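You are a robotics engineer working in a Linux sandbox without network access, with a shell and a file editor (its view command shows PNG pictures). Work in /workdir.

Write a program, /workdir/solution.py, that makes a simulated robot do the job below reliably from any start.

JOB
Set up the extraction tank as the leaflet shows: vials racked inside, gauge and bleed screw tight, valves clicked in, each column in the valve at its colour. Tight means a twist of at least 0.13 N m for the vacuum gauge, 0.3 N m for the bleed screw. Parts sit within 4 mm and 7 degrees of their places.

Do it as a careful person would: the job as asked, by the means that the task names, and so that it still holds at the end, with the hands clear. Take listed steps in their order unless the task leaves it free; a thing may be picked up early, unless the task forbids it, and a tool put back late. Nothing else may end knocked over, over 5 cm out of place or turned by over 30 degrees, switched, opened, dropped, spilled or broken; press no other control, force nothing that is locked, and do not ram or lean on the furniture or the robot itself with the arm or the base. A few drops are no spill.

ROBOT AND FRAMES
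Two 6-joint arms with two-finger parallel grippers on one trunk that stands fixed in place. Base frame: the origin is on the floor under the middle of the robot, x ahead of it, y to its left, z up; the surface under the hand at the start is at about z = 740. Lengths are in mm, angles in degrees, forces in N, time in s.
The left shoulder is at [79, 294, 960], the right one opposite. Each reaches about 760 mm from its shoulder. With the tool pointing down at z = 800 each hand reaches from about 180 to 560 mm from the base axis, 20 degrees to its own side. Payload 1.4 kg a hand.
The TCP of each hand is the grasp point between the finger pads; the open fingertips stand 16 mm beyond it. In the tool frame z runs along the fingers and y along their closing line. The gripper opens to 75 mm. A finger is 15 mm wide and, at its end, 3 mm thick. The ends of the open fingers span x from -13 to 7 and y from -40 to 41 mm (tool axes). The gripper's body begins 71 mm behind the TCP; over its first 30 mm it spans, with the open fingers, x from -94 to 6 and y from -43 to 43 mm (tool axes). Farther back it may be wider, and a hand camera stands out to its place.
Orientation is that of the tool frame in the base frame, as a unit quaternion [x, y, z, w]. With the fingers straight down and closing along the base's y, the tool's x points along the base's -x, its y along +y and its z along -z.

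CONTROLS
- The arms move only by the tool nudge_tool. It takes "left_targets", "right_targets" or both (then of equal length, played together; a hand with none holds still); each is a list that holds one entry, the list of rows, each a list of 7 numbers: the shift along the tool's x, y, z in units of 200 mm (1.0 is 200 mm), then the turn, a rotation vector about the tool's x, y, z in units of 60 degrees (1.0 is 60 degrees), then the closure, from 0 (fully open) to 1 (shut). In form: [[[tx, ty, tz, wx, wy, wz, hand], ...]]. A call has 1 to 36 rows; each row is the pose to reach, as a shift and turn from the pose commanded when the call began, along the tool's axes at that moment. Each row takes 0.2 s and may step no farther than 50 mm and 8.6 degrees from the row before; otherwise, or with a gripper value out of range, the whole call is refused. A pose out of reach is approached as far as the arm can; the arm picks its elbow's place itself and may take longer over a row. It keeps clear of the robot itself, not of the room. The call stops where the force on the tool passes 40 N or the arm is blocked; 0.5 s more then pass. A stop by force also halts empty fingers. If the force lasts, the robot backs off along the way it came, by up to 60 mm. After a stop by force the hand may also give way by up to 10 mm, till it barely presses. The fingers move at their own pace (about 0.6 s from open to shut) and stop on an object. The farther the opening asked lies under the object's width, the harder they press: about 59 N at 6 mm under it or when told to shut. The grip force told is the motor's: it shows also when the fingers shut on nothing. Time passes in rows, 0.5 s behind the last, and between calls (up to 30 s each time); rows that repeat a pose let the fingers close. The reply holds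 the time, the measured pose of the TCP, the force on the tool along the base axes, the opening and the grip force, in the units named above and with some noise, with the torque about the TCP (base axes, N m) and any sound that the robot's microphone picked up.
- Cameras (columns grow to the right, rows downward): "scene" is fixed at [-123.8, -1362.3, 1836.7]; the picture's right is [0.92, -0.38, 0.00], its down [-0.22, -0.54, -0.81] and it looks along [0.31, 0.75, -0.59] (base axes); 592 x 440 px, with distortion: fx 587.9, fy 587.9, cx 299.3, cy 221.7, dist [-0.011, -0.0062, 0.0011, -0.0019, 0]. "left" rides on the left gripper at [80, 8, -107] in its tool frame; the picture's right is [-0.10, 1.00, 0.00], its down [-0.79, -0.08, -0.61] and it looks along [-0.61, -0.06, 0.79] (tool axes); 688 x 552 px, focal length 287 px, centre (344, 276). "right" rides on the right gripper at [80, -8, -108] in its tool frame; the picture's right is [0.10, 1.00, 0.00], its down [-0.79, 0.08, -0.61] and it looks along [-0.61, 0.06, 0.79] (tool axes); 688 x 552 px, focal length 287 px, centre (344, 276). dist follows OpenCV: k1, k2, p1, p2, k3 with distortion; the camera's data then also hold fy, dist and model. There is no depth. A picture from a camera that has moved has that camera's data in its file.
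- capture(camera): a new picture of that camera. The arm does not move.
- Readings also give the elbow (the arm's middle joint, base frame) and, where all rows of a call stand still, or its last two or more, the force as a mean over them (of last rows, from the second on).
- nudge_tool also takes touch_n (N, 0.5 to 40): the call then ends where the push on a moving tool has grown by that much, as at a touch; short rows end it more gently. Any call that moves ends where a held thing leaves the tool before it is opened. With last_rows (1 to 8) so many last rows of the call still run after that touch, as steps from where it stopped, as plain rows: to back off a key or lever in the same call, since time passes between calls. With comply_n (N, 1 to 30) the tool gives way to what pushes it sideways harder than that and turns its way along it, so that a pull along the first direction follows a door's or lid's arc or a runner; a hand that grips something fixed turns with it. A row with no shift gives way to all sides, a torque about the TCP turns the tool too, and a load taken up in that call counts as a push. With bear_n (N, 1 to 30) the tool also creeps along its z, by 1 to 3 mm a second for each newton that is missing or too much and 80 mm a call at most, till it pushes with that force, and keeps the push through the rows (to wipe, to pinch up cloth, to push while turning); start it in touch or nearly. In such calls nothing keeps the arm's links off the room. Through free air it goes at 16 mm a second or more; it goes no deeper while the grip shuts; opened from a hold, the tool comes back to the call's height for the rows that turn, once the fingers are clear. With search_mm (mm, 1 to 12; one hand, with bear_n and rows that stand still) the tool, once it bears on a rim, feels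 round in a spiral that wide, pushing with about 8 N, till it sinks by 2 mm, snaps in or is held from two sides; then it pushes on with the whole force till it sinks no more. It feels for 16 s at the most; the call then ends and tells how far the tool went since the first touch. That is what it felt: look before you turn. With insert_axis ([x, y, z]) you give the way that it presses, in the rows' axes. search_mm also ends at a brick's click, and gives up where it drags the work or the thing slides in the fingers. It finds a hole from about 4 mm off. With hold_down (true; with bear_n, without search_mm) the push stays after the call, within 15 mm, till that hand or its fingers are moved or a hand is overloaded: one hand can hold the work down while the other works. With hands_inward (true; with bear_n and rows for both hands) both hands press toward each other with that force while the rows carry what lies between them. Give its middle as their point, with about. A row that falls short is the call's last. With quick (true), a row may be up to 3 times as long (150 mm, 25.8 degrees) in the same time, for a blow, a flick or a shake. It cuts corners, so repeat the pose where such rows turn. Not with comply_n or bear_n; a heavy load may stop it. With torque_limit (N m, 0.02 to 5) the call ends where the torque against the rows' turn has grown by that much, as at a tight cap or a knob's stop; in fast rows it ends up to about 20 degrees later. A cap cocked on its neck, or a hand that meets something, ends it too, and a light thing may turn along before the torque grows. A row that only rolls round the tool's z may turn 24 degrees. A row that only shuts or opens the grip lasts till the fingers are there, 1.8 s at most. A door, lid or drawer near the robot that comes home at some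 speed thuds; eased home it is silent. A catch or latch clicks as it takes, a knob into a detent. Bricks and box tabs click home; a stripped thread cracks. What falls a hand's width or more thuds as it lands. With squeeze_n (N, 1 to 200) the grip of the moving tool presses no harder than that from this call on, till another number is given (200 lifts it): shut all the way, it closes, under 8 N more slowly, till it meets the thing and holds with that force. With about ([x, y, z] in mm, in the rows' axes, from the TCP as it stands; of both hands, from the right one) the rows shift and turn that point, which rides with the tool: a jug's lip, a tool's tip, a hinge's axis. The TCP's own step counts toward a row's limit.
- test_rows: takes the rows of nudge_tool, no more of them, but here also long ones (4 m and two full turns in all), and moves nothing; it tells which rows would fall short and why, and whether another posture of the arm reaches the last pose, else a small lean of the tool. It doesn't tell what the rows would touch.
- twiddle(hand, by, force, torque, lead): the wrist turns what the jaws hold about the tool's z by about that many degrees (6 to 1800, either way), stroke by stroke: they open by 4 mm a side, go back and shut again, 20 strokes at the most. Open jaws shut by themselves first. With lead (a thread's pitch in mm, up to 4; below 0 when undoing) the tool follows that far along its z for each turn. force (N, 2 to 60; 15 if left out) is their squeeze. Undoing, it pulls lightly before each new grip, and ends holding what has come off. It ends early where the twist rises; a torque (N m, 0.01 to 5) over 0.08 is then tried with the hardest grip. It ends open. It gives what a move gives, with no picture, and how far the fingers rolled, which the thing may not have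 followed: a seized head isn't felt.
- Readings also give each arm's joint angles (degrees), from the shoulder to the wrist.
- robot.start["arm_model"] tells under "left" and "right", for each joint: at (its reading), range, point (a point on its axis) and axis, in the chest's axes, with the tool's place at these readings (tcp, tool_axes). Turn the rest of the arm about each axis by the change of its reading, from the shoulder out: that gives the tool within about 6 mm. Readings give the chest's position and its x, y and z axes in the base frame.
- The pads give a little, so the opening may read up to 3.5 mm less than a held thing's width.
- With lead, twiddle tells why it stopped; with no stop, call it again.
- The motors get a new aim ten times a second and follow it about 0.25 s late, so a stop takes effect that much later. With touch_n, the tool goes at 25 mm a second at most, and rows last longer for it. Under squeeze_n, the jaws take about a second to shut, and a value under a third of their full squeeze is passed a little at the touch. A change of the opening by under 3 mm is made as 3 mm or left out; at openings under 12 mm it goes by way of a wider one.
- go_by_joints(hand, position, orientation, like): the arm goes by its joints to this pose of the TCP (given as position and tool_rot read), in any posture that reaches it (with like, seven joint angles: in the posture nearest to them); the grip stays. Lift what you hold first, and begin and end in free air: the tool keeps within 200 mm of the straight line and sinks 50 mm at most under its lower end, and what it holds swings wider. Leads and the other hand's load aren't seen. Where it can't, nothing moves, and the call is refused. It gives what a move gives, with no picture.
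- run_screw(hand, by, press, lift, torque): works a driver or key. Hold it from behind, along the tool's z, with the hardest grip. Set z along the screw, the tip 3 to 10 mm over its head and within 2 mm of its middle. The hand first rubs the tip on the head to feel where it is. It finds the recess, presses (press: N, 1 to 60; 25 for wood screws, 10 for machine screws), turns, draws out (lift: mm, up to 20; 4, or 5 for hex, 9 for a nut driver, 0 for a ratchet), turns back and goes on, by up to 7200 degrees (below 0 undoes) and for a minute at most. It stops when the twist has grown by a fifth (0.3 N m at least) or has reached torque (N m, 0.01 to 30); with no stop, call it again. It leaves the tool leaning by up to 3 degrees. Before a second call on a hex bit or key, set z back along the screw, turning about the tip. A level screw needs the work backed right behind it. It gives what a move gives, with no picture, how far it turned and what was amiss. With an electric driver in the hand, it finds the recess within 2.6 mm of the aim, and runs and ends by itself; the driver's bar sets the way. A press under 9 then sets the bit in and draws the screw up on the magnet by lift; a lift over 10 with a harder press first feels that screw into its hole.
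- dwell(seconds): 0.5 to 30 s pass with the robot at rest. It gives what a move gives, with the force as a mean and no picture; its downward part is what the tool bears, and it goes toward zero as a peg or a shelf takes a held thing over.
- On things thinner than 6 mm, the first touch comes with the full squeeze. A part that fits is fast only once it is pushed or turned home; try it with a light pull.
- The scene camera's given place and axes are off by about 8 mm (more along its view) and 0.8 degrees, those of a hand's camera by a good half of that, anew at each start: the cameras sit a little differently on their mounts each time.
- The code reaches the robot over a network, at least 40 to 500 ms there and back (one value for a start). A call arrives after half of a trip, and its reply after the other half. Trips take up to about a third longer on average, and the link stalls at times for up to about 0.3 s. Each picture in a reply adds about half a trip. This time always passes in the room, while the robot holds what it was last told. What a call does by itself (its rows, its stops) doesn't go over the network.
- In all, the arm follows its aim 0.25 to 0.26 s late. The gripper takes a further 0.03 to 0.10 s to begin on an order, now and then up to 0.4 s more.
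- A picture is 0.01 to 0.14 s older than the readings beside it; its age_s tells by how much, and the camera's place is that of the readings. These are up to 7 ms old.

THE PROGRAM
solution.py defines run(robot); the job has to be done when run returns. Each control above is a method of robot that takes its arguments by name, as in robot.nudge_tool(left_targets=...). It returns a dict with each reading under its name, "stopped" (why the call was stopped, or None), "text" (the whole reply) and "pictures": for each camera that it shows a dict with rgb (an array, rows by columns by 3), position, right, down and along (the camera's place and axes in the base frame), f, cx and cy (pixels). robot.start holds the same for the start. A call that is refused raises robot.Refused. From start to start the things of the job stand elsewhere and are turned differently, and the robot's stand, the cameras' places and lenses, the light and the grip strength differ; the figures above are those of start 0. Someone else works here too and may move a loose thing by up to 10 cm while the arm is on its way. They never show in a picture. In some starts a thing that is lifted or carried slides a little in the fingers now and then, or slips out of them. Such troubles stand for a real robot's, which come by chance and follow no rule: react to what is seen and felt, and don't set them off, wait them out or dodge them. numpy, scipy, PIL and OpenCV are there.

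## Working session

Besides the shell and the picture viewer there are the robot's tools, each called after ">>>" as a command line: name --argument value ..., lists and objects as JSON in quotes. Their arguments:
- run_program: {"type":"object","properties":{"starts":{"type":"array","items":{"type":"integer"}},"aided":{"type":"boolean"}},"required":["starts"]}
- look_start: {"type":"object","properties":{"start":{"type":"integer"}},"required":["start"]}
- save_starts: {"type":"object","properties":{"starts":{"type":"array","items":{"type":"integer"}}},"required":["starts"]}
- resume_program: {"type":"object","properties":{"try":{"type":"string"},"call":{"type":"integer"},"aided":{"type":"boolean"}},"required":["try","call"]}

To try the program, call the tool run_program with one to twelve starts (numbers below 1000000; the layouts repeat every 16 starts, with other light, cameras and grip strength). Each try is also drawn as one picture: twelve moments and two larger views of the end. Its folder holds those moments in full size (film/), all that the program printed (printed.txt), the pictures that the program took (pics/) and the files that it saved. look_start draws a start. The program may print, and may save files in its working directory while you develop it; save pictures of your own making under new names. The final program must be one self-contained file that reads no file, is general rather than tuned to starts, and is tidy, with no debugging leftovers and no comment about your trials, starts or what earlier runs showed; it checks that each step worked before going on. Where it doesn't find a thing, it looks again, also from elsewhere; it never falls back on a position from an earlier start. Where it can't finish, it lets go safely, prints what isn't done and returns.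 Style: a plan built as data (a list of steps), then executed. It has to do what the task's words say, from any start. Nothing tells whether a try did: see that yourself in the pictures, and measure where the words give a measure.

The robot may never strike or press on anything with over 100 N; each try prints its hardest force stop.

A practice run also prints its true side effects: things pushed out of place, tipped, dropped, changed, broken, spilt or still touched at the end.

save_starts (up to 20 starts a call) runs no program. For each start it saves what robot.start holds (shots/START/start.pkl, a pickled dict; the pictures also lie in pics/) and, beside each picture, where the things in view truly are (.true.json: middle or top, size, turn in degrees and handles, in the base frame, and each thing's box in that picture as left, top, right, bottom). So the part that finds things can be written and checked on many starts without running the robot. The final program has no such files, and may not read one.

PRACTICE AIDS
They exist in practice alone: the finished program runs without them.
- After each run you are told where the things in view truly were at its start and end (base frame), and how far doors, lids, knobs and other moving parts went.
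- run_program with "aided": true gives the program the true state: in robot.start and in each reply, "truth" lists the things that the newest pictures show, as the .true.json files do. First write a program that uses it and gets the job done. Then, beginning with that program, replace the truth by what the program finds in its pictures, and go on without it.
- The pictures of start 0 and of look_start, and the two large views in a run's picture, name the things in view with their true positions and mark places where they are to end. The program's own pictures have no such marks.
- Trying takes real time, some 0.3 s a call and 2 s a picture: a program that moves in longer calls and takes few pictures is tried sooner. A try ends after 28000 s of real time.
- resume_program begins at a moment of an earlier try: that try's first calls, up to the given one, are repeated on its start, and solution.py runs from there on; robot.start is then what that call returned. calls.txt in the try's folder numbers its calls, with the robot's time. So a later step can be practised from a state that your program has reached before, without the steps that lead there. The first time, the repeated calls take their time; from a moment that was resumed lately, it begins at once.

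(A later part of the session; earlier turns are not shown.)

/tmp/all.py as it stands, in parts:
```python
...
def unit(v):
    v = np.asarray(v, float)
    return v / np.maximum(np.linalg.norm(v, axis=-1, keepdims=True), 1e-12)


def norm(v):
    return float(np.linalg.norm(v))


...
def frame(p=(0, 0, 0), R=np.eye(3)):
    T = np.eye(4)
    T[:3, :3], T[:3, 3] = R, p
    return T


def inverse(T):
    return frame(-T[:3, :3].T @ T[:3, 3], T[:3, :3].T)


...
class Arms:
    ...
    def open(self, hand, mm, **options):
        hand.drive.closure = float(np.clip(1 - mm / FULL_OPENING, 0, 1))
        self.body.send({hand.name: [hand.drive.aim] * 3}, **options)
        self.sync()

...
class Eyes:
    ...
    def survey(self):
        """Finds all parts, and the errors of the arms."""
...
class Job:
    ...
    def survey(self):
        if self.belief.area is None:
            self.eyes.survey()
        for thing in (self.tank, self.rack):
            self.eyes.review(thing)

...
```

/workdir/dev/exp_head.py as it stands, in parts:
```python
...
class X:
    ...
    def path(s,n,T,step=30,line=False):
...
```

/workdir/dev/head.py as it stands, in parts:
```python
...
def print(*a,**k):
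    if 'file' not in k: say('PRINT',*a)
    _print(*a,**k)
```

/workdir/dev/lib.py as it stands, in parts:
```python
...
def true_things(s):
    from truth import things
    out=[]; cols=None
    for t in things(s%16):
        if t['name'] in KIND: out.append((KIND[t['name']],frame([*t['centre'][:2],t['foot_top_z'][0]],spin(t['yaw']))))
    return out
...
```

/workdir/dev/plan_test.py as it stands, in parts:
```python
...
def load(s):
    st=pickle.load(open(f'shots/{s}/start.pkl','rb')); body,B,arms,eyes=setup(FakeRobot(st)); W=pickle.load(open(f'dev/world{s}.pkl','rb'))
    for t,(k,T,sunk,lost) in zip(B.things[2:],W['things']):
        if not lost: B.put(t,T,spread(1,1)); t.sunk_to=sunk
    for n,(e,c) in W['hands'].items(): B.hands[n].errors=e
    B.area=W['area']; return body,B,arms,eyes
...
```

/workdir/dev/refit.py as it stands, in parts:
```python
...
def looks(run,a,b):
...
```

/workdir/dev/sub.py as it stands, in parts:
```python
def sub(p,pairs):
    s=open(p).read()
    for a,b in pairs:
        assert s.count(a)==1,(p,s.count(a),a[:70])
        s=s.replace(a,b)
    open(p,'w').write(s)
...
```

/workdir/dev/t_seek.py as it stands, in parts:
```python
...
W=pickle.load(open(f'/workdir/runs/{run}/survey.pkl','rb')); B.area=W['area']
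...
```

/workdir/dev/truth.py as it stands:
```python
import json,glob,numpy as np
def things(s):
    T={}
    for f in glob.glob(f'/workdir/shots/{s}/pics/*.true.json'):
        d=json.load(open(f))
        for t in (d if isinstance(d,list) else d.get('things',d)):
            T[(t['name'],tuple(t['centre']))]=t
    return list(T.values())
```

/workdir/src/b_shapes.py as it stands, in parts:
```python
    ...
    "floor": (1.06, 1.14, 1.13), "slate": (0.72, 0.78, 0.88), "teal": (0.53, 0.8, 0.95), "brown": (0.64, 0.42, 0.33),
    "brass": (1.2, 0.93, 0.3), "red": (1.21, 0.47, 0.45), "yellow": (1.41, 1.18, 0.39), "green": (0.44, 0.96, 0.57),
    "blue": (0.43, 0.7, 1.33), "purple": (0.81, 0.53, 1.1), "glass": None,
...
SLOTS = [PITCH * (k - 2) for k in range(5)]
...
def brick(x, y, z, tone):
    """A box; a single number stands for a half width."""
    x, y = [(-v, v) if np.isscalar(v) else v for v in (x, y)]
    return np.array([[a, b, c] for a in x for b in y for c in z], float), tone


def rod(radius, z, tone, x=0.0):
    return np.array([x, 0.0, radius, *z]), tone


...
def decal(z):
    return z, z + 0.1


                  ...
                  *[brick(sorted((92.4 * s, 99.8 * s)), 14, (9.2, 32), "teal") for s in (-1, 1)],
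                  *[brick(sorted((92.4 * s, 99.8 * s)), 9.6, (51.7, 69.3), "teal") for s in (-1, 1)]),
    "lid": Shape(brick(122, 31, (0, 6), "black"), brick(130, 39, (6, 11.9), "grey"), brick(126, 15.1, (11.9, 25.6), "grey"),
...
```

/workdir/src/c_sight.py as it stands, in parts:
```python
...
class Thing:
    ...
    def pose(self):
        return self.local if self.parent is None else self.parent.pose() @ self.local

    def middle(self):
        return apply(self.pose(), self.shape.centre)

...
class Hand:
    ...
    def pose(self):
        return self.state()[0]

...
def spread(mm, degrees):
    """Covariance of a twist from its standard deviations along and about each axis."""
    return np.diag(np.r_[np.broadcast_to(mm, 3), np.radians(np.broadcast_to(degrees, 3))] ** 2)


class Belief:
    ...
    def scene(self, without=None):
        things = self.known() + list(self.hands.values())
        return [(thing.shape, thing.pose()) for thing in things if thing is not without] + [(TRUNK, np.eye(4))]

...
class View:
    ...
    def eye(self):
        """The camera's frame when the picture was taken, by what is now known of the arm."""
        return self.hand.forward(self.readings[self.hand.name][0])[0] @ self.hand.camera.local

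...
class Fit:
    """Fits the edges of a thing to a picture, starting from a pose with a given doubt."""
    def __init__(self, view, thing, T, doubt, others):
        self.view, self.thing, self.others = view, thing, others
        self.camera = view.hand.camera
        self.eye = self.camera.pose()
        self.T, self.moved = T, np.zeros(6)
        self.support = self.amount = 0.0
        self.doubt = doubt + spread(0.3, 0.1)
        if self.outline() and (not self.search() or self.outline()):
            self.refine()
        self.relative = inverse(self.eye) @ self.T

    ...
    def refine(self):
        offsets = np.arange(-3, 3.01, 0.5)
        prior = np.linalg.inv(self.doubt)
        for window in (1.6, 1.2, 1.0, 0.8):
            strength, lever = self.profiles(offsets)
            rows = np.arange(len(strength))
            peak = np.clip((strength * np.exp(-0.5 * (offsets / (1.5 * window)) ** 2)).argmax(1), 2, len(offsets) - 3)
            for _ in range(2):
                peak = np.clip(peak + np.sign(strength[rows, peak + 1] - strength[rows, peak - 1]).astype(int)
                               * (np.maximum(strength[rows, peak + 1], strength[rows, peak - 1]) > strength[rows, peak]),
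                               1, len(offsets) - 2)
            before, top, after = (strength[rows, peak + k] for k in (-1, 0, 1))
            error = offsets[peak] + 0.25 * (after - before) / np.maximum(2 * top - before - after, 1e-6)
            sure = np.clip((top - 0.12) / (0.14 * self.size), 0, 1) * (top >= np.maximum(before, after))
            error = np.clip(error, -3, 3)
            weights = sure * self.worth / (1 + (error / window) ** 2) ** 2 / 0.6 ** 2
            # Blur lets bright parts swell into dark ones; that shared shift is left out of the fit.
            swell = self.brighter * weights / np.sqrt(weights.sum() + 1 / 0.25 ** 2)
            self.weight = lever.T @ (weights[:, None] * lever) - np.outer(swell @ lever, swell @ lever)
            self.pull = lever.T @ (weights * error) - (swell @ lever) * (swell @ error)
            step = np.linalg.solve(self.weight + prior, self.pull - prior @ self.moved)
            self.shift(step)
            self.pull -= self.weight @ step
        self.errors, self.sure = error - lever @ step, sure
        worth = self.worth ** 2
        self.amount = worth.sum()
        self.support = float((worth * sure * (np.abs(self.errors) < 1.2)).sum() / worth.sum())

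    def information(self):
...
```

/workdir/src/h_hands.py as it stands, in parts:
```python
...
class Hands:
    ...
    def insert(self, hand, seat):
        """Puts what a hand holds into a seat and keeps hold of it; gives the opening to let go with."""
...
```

View /workdir/v/a.png

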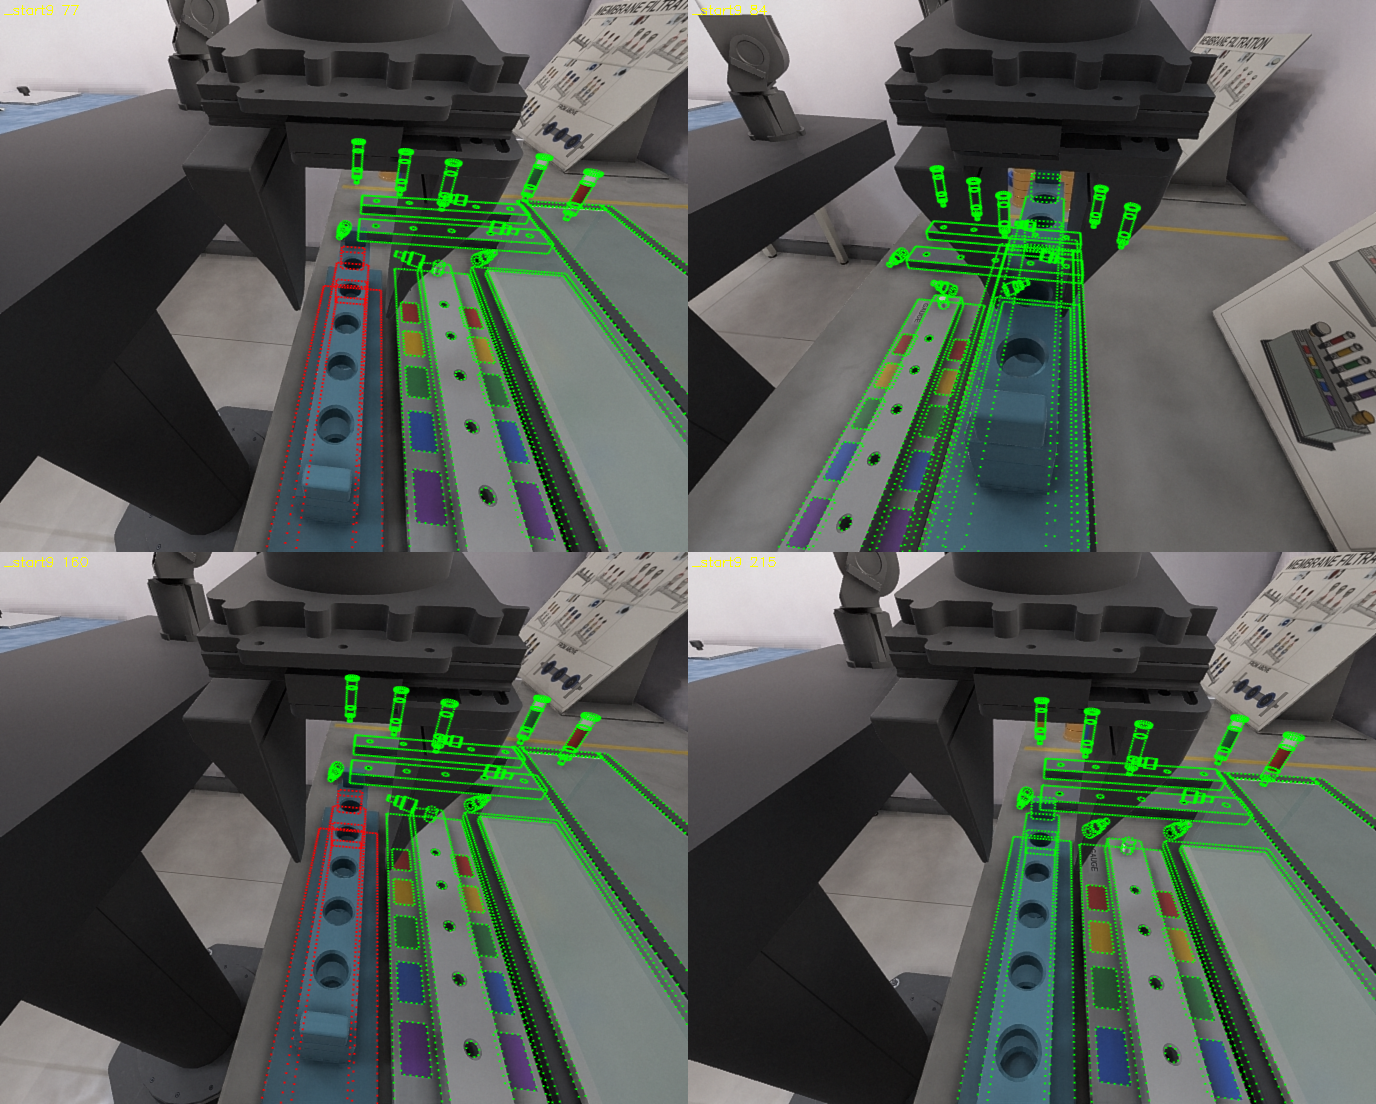

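```bash
cd /workdir; export OPENBLAS_NUM_THREADS=1; cat dev/t_survey.py dev/refit.py dev/t_seek.py; python - <<'E'
import sys; sys.path.insert(0,'dev')
from rep import *
np.set_printoptions(precision=1,suppress=True,linewidth=190)
for s in (9,2,14,1):
    S=pickle.load(open(f'runs/012_start{s}/survey.pkl','rb')); T={k:t for k,t,_,_ in S['things']}; W=dict(true_things(s))
    print(s,[(k,(inverse(T['lid'])@T[k])[:2,3],(inverse(W['lid'])@W[k])[:2,3]) for k in('rack','tank')])
L=pickle.load(open('runs/012_start9/looks.pkl','rb'))
for l in L[:14]: print(l['call'],[(T[:2,3],s and round(s,2)) for k,T,s in l['things'] if k=='rack'])
E
```

```text
from rep import *
for run in sys.argv[1:]:
    t0=time.time(); B,eyes,V=offline_survey(run); print(run,len(V),compare(B,int(run.split('start')[1])),'%.0fs'%(time.time()-t0),flush=True)
"""refit one kind in the stored looks of a run"""
from rep import *
def looks(run,a,b):
    start,calls=pickle.load(open(f'/workdir/runs/{run}/calls.pkl','rb')); L=pickle.load(open(f'/workdir/runs/{run}/looks.pkl','rb'))
    W=pickle.load(open(f'/workdir/runs/{run}/survey.pkl','rb')); body,B,arms,eyes=setup(FakeRobot(start))
    for n,(e,c) in W['hands'].items(): B.hands[n].errors=e; B.hands[n].camera.local=c
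    L={l['call']:l for l in L}
    for k,(n,kw,r) in enumerate(calls[:b]):
        if isinstance(r,str) or n=='test_rows': continue
        if n!='capture': body.take(r); continue
        if k+1 in L and k>=a:
            l=L[k+1]; h=B.hands[kw['camera']]; B.advance(body.readings()); h.camera.local=inverse(h.pose())@l['eye']
            for t in B.things[2:]: t.lost=True
            for kind,T,_ in l['things']:
                t=next(t for t in eyes.parts[kind] if t.lost); B.put(t,T,spread(1,1))
            yield k+1,B,eyes,View(B,h,full(r)['pictures'][h.name],body.readings())
if __name__=='__main__':
  for s in (0,7,12,5):
    log=open(f'/workdir/runs/010_start{s}/log.txt').read().split('\n'); a,b=[int(l.split()[0]) for l in log if "'rack_vial', 0" in l or "STEP ('set_lid" in l][:2]; o=[]
    for k,B,eyes,v in looks(f'010_start{s}',a,b):
        t=eyes.parts['rack'][0]; f=Fit(v,t,t.pose(),spread(2,.8),B.scene(t))
        if f.amount>25: o.append('%.2f/%d(%.1f %.1f %.1f)'%(f.support,f.amount,*f.moved[:3]))
    print(s,*o[:14])
from refit import *
run,a,b,kind=sys.argv[1],int(sys.argv[2]),int(sys.argv[3]),sys.argv[4]
start,calls=pickle.load(open(f'/workdir/runs/{run}/calls.pkl','rb'))
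for k,B,eyes,v in looks(run,0,a): pass
W=pickle.load(open(f'/workdir/runs/{run}/survey.pkl','rb')); B.area=W['area']
body=eyes.body; V=[]
for n,(e,c) in W['hands'].items(): B.hands[n].camera.local=c; B.reset(B.hands[n],np.eye(19)*1e-8); B.reset(B.hands[n].camera,spread(1,.3))
for n,kw,r in calls[a:b]:
    if n=='capture': V.append(View(B,B.hands[kw['camera']],full(r)['pictures'][kw['camera']],body.readings()))
    else: body.take(r)
t=eyes.parts[kind][0]; last=t.middle(); B.lose(t); t0=time.time()
print(len(V),eyes.seek(t,V[:3],around([last[:2]]*2,130)),t.middle(),t.pose()[:3,2],time.time()-t0)
eyes.settle(V[:3]); print(t.middle(),t.pose()[:3,2],[eyes.absorb(v).get(t) for v in V[:3]])
ims=[]
for v in V[:3]:
    B.advance(v.readings); p=(v.size-1-v.project(v.hand.camera.pose(),t.middle())[0])*2; im=wire(v,B,[t]); x,y=np.clip(p.astype(int)-150,0,[1076,804]); ims.append(im[y:y+300,x:x+300])
cv2.imwrite('/workdir/v/a.png',np.hstack(ims))
9 [('rack', array([   1.5, -128.9]), array([   2.8, -128.7])), ('tank', array([  4.4, 159.2]), array([  3.8, 158.3]))]
2 [('rack', array([-23.8, -93.3]), array([-22.9, -92.9])), ('tank', array([ -3.9, 145.5]), array([ -4.4, 144.4]))]
14 [('rack', array([ 10.9, -95.7]), array([ 11., -95.])), ('tank', array([ -3.4, 159.9]), array([ -4., 158.]))]
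1 [('rack', array([  20.8, -122. ]), array([  20.1, -121.7])), ('tank', array([-39. , 143.6]), array([-37.5, 143.4]))]
29 [(array([307.1, -54.6]), 0.65)]
34 [(array([303.4, -59.1]), 0.82)]
41 [(array([290. , -56.4]), 0.71)]
43 [(array([289.7, -56.4]), 0.62)]
48 [(array([289.5, -56.4]), 0.63)]
55 [(array([289.8, -56.4]), 0.57)]
58 [(array([289.8, -56.4]), None)]
60 [(array([289.8, -56.4]), None)]
73 [(array([289.8, -56.5]), None)]
74 [(array([289.8, -56.5]), None)]
77 [(array([289.8, -56.5]), 0.52)]
82 [(array([285.8, -59.8]), 0.56)]
84 [(array([472.5, -34.8]), 0.74)]
91 [(array([467.6, -38.4]), 0.7)]
```

```bash
cd /workdir; export OPENBLAS_NUM_THREADS=1; cp -r src src_v12; cat dev/sub.py dev/lib.py | head -50; PYTHONPATH=dev python - <<'E'
from sub import *
sub('src/b_shapes.py',[('''"brass": (1.2, 0.93, 0.3),''','''"pit": (0.33, 0.5, 0.6), "brass": (1.2, 0.93, 0.3),'''),
('''                  *[brick(sorted((92.4 * s, 99.8 * s)), 9.6, (51.7, 69.3), "teal") for s in (-1, 1)]),''',
'''                  *[brick(sorted((92.4 * s, 99.8 * s)), 9.6, (51.7, 69.3), "teal") for s in (-1, 1)],
                  *[rod(8.3, decal(51.7), "pit", x) for x in SLOTS]),''')])
sub('src/c_sight.py',[('''        self.support = float((worth * sure * (np.abs(self.errors) < 1.2)).sum() / worth.sum())
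''','''        there = sure * (np.abs(self.errors) < 1.2)
        self.support = float(worth @ there / worth.sum())
        crosswise = worth * (np.abs(unit(lever[:, :3]) @ self.T[:3, 0]) > 0.45)
        self.ends = float(crosswise @ there / (crosswise.sum() + 3))
'''),('self.support = self.amount = 0.0','self.support = self.ends = self.amount = 0.0')])
E
cat > dev/t_rack.py <<'E'
from refit import *
for run,a,b in [('012_start9',26,95),('012_start9',213,290),('012_start14',26,190),('012_start2',26,50),('012_start1',26,200)]:
    for k,B,eyes,v in looks(run,a,b):
        t=eyes.parts['rack'][0]
        if norm(t.middle()-v.eye()[:3,3])>230: continue
        o=[]
        for d in (-34,-17,0,17,34):
            T=t.pose()@frame([d,0,0]); l=np.r_[T[:3,0]*4,0,0,0]; f=Fit(v,t,T,spread(2,.6)+np.outer(l,l),B.scene(t)); o.append('%.2f/%.2f'%(f.support,f.ends))
            if d==0: m=f.moved[:3]@T[:3,:3]
        print(run[9:],k,int(t.pose()[2,3]),*o,m.round(1))
E
cd dev; python t_rack.py
```

```text
def sub(p,pairs):
    s=open(p).read()
    for a,b in pairs:
        assert s.count(a)==1,(p,s.count(a),a[:70])
        s=s.replace(a,b)
    open(p,'w').write(s)
def between(p,a,b,new):
    s=open(p).read(); i=s.index(a); j=s.index(b,i+1); open(p,'w').write(s[:i]+new+s[j:])
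"""loads src/*.py into one namespace; offline stubs"""
import glob,pickle,sys,types,numpy as np,cv2,os
np.set_printoptions(precision=2,suppress=True,linewidth=190)
sys.path.insert(0,'/workdir/dev')
for _f in sorted(glob.glob('/workdir/src/*.py')): exec(compile(open(_f).read(),_f,'exec'))
from sheet import sheet
class FakeRobot:
    def __init__(s,start): s.start=start
def offline(start):
    body=Body(FakeRobot(start)); return body,Belief(body,start['pictures'])
def draw(view,fits,s=2,gain=150,crop=None):
    im=cv2.resize(np.clip(view.image*gain,0,255).astype(np.uint8)[...,::-1],None,fx=s,fy=s,interpolation=cv2.INTER_CUBIC)
    im=np.ascontiguousarray(im)
    for f in fits:
        if not hasattr(f,'errors'): continue
        px=view.project(np.eye(4),apply(f.relative,f.points))[0]
        for p,e,u in zip(px,f.errors,f.sure):
            c=(0,255,0) if abs(e)<.6 and u>.5 else (0,255,255) if abs(e)<1.2 and u>.5 else (0,0,255)
            cv2.circle(im,tuple(np.round(((p+.5)*s-.5)*16).astype(int)),int(8*s**.5),c,-1,cv2.LINE_AA,4)
    if crop is not None:
        x,y,r=crop; x=int(np.clip(x,r,688-r)); y=int(np.clip(y,r,552-r)); im=im[(y-r)*s:(y+r)*s,(x-r)*s:(x+r)*s]
    return np.ascontiguousarray(im[::-1,::-1])
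KIND={'vacuum tank':'tank','vial rack':'rack','tank lid':'lid','collection vial':'vial','vacuum gauge':'gauge','bleed screw':'screw'}
def true_things(s):
    from truth import things
    out=[]; cols=None
    for t in things(s%16):
        if t['name'] in KIND: out.append((KIND[t['name']],frame([*t['centre'][:2],t['foot_top_z'][0]],spin(t['yaw']))))
    return out
def readings_of(p): return {n:(q-BACKLASH*p['way']*(n==p['hand']),p['opening'] if n==p['hand'] else 75.) for n,q in p['qs'].items()}
def scene_of(B,thing): return [(t.shape,t.pose()) for t in B.known()+list(B.hands.values()) if t is not thing]
9 29 740 0.65/0.32 0.64/0.40 0.66/0.43 0.84/0.54 0.90/0.79 [-4.2 -0.4 -0.2]
9 34 770 0.63/0.32 0.69/0.42 0.75/0.53 0.71/0.35 0.78/0.59 [-4.1 -0.   0.1]
9 41 740 0.65/0.34 0.68/0.38 0.67/0.39 0.83/0.55 0.88/0.73 [-2.8 -0.4 -0.1]
9 48 739 0.59/0.18 0.56/0.06 0.63/0.24 0.63/0.08 0.76/0.66 [-2.   1.  -1.1]
9 55 739 0.50/0.34 0.49/0.03 0.57/0.62 0.46/0.01 0.67/0.82 [-2.1  0.2 -1. ]
9 74 739 0.00/0.00 0.00/0.00 0.00/0.00 0.00/0.00 0.00/0.00 [0. 0. 0.]
9 77 739 0.50/0.34 0.44/0.08 0.54/0.42 0.75/0.61 0.70/0.68 [-4.5 -0.6  2.4]
9 82 772 0.47/0.38 0.53/0.50 0.57/0.51 0.67/0.46 0.73/0.66 [-4.  -0.  -0.1]
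9 84 848 0.58/0.42 0.71/0.42 0.68/0.47 0.77/0.34 0.83/0.66 [-4.  -0.1  0.2]
9 91 847 0.62/0.23 0.61/0.23 0.65/0.27 0.66/0.13 0.72/0.28 [ 1.9 -0.3  0.2]
9 215 739 0.39/0.35 0.62/0.58 0.70/0.84 0.66/0.74 0.40/0.42 [ 0.5  0.1 -0.5]
9 220 774 0.48/0.35 0.74/0.71 0.75/0.71 0.72/0.62 0.56/0.54 [-0.2 -0.  -0.5]
9 222 848 0.70/0.52 0.83/0.30 0.95/0.73 0.93/0.62 0.78/0.63 [ 0.4  0.1 -0.1]
9 232 755 0.66/0.41 0.95/0.87 0.94/0.86 0.90/0.70 0.74/0.48 [ 0.4 -0.  -0.7]
9 235 755 0.42/0.29 0.40/0.05 0.53/0.62 0.39/0.09 0.47/0.42 [-0.8 -0.5  0. ]
9 240 755 0.28/0.19 0.26/0.05 0.41/0.61 0.28/0.09 0.32/0.34 [-1.  -0.1 -0.2]
9 247 755 0.34/0.05 0.37/0.00 0.56/0.73 0.38/0.04 0.37/0.05 [ 0.6  0.3 -0.4]
9 276 755 0.70/0.52 0.54/0.06 0.92/0.80 0.47/0.05 0.60/0.28 [-0.2 -0.1 -0.9]
9 285 755 0.58/0.39 0.54/0.11 0.84/0.75 0.57/0.02 0.62/0.40 [ 0.1 -0.4  0.2]
14 37 739 0.74/0.44 0.92/0.71 0.93/0.82 0.86/0.63 0.56/0.28 [-0.1 -0.1 -0.7]
14 42 770 0.69/0.40 0.84/0.52 0.88/0.59 0.60/0.20 0.68/0.33 [-1.3  0.  -0.6]
14 49 739 0.64/0.42 0.83/0.70 0.85/0.77 0.47/0.14 0.52/0.29 [-1.4 -0.  -0.1]
14 63 739 0.49/0.44 0.42/0.06 0.51/0.59 0.35/0.07 0.44/0.22 [-1.  -0.2 -1.2]
14 72 739 0.00/0.00 0.00/0.00 0.00/0.00 0.00/0.00 0.00/0.00 [0. 0. 0.]
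14 99 739 0.00/0.00 0.00/0.00 0.00/0.00 0.00/0.00 0.00/0.00 [0. 0. 0.]
14 100 739 0.00/0.00 0.00/0.00 0.00/0.00 0.00/0.00 0.00/0.00 [0. 0. 0.]
14 103 739 0.33/0.37 0.62/0.77 0.63/0.85 0.51/0.51 0.33/0.41 [-1.5 -0.2 -0.2]
14 110 774 0.46/0.53 0.61/0.64 0.65/0.70 0.44/0.40 0.51/0.44 [-1.9  0.   0.1]
14 112 852 0.77/0.60 0.88/0.47 0.93/0.66 0.69/0.41 0.71/0.44 [-1.1 -0.1  0. ]
14 121 754 0.71/0.48 0.90/0.74 0.93/0.81 0.86/0.54 0.67/0.42 [-0.7 -0.1 -0.6]
14 129 755 0.45/0.29 0.39/0.09 0.56/0.64 0.40/0.10 0.45/0.28 [-0.3  0.1 -0.4]
14 134 755 0.33/0.22 0.30/0.04 0.42/0.66 0.29/0.03 0.35/0.35 [-0.5 -0.1 -0.1]
14 141 755 0.35/0.07 0.38/0.07 0.55/0.69 0.36/0.03 0.36/0.07 [ 0.8 -0.4 -0.4]
14 188 755 0.43/0.22 0.38/0.04 0.64/0.72 0.38/0.05 0.45/0.20 [-0.1 -0.5 -0.3]
2 29 740 0.69/0.43 0.84/0.60 0.92/0.78 0.91/0.71 0.58/0.32 [ 0.3  0.1 -1.4]
2 34 771 0.65/0.55 0.69/0.39 0.71/0.54 0.51/0.25 0.50/0.27 [-1.9  0.  -0.6]
2 36 849 0.76/0.50 0.80/0.29 0.86/0.53 0.61/0.26 0.62/0.34 [-2.4  0.  -0. ]
2 48 755 0.74/0.51 0.94/0.74 0.93/0.77 0.92/0.75 0.59/0.38 [ 1.2  0.  -1.3]
1 37 739 0.60/0.34 0.61/0.09 0.95/0.82 0.94/0.77 0.76/0.46 [ 0.8  0.2 -0.2]
1 53 740 0.75/0.41 0.92/0.70 0.96/0.82 0.89/0.56 0.59/0.29 [-0.1 -0.1 -0.8]
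1 58 774 0.72/0.45 0.82/0.53 0.88/0.56 0.52/0.08 0.66/0.35 [-1.8  0.1 -0.6]
1 65 739 0.59/0.43 0.83/0.70 0.85/0.79 0.44/0.11 0.49/0.34 [-1.1  0.  -0.5]
1 72 739 0.62/0.11 0.77/0.65 0.73/0.61 0.53/0.06 0.53/0.16 [-0.5  0.1  0.1]
1 79 739 0.50/0.31 0.48/0.05 0.60/0.58 0.47/0.03 0.51/0.28 [-1.2  0.3 -0.6]
1 135 739 0.00/0.00 0.00/0.00 0.00/0.00 0.00/0.00 0.00/0.00 [0. 0. 0.]
1 136 739 0.00/0.00 0.00/0.00 0.00/0.00 0.00/0.00 0.00/0.00 [0. 0. 0.]
1 140 739 0.35/0.39 0.60/0.85 0.60/0.86 0.56/0.49 0.36/0.36 [-1.3 -0.4 -0.5]
1 149 774 0.41/0.58 0.62/0.27 0.66/0.66 0.59/0.47 0.44/0.31 [-0.6  0.1 -0.3]
1 151 851 0.74/0.48 0.80/0.26 0.93/0.71 0.91/0.64 0.69/0.46 [ 1.7 -0.  -0.3]
1 158 842 0.61/0.38 0.74/0.43 0.72/0.30 0.59/0.34 0.56/0.26 [-4.3 -0.2 -0.1]
1 166 843 0.49/0.23 0.62/0.34 0.62/0.24 0.53/0.27 0.52/0.24 [-5.2 -0.4  0.1]
1 180 755 0.73/0.49 0.94/0.75 0.97/0.87 0.57/0.08 0.61/0.35 [-0.6  0.  -0.4]
1 182 755 0.46/0.43 0.38/0.08 0.49/0.60 0.33/0.10 0.40/0.19 [-0.  -0.3 -1. ]
1 187 755 0.38/0.35 0.32/0.05 0.42/0.53 0.27/0.06 0.33/0.23 [-0.6  0.2 -0.2]
```

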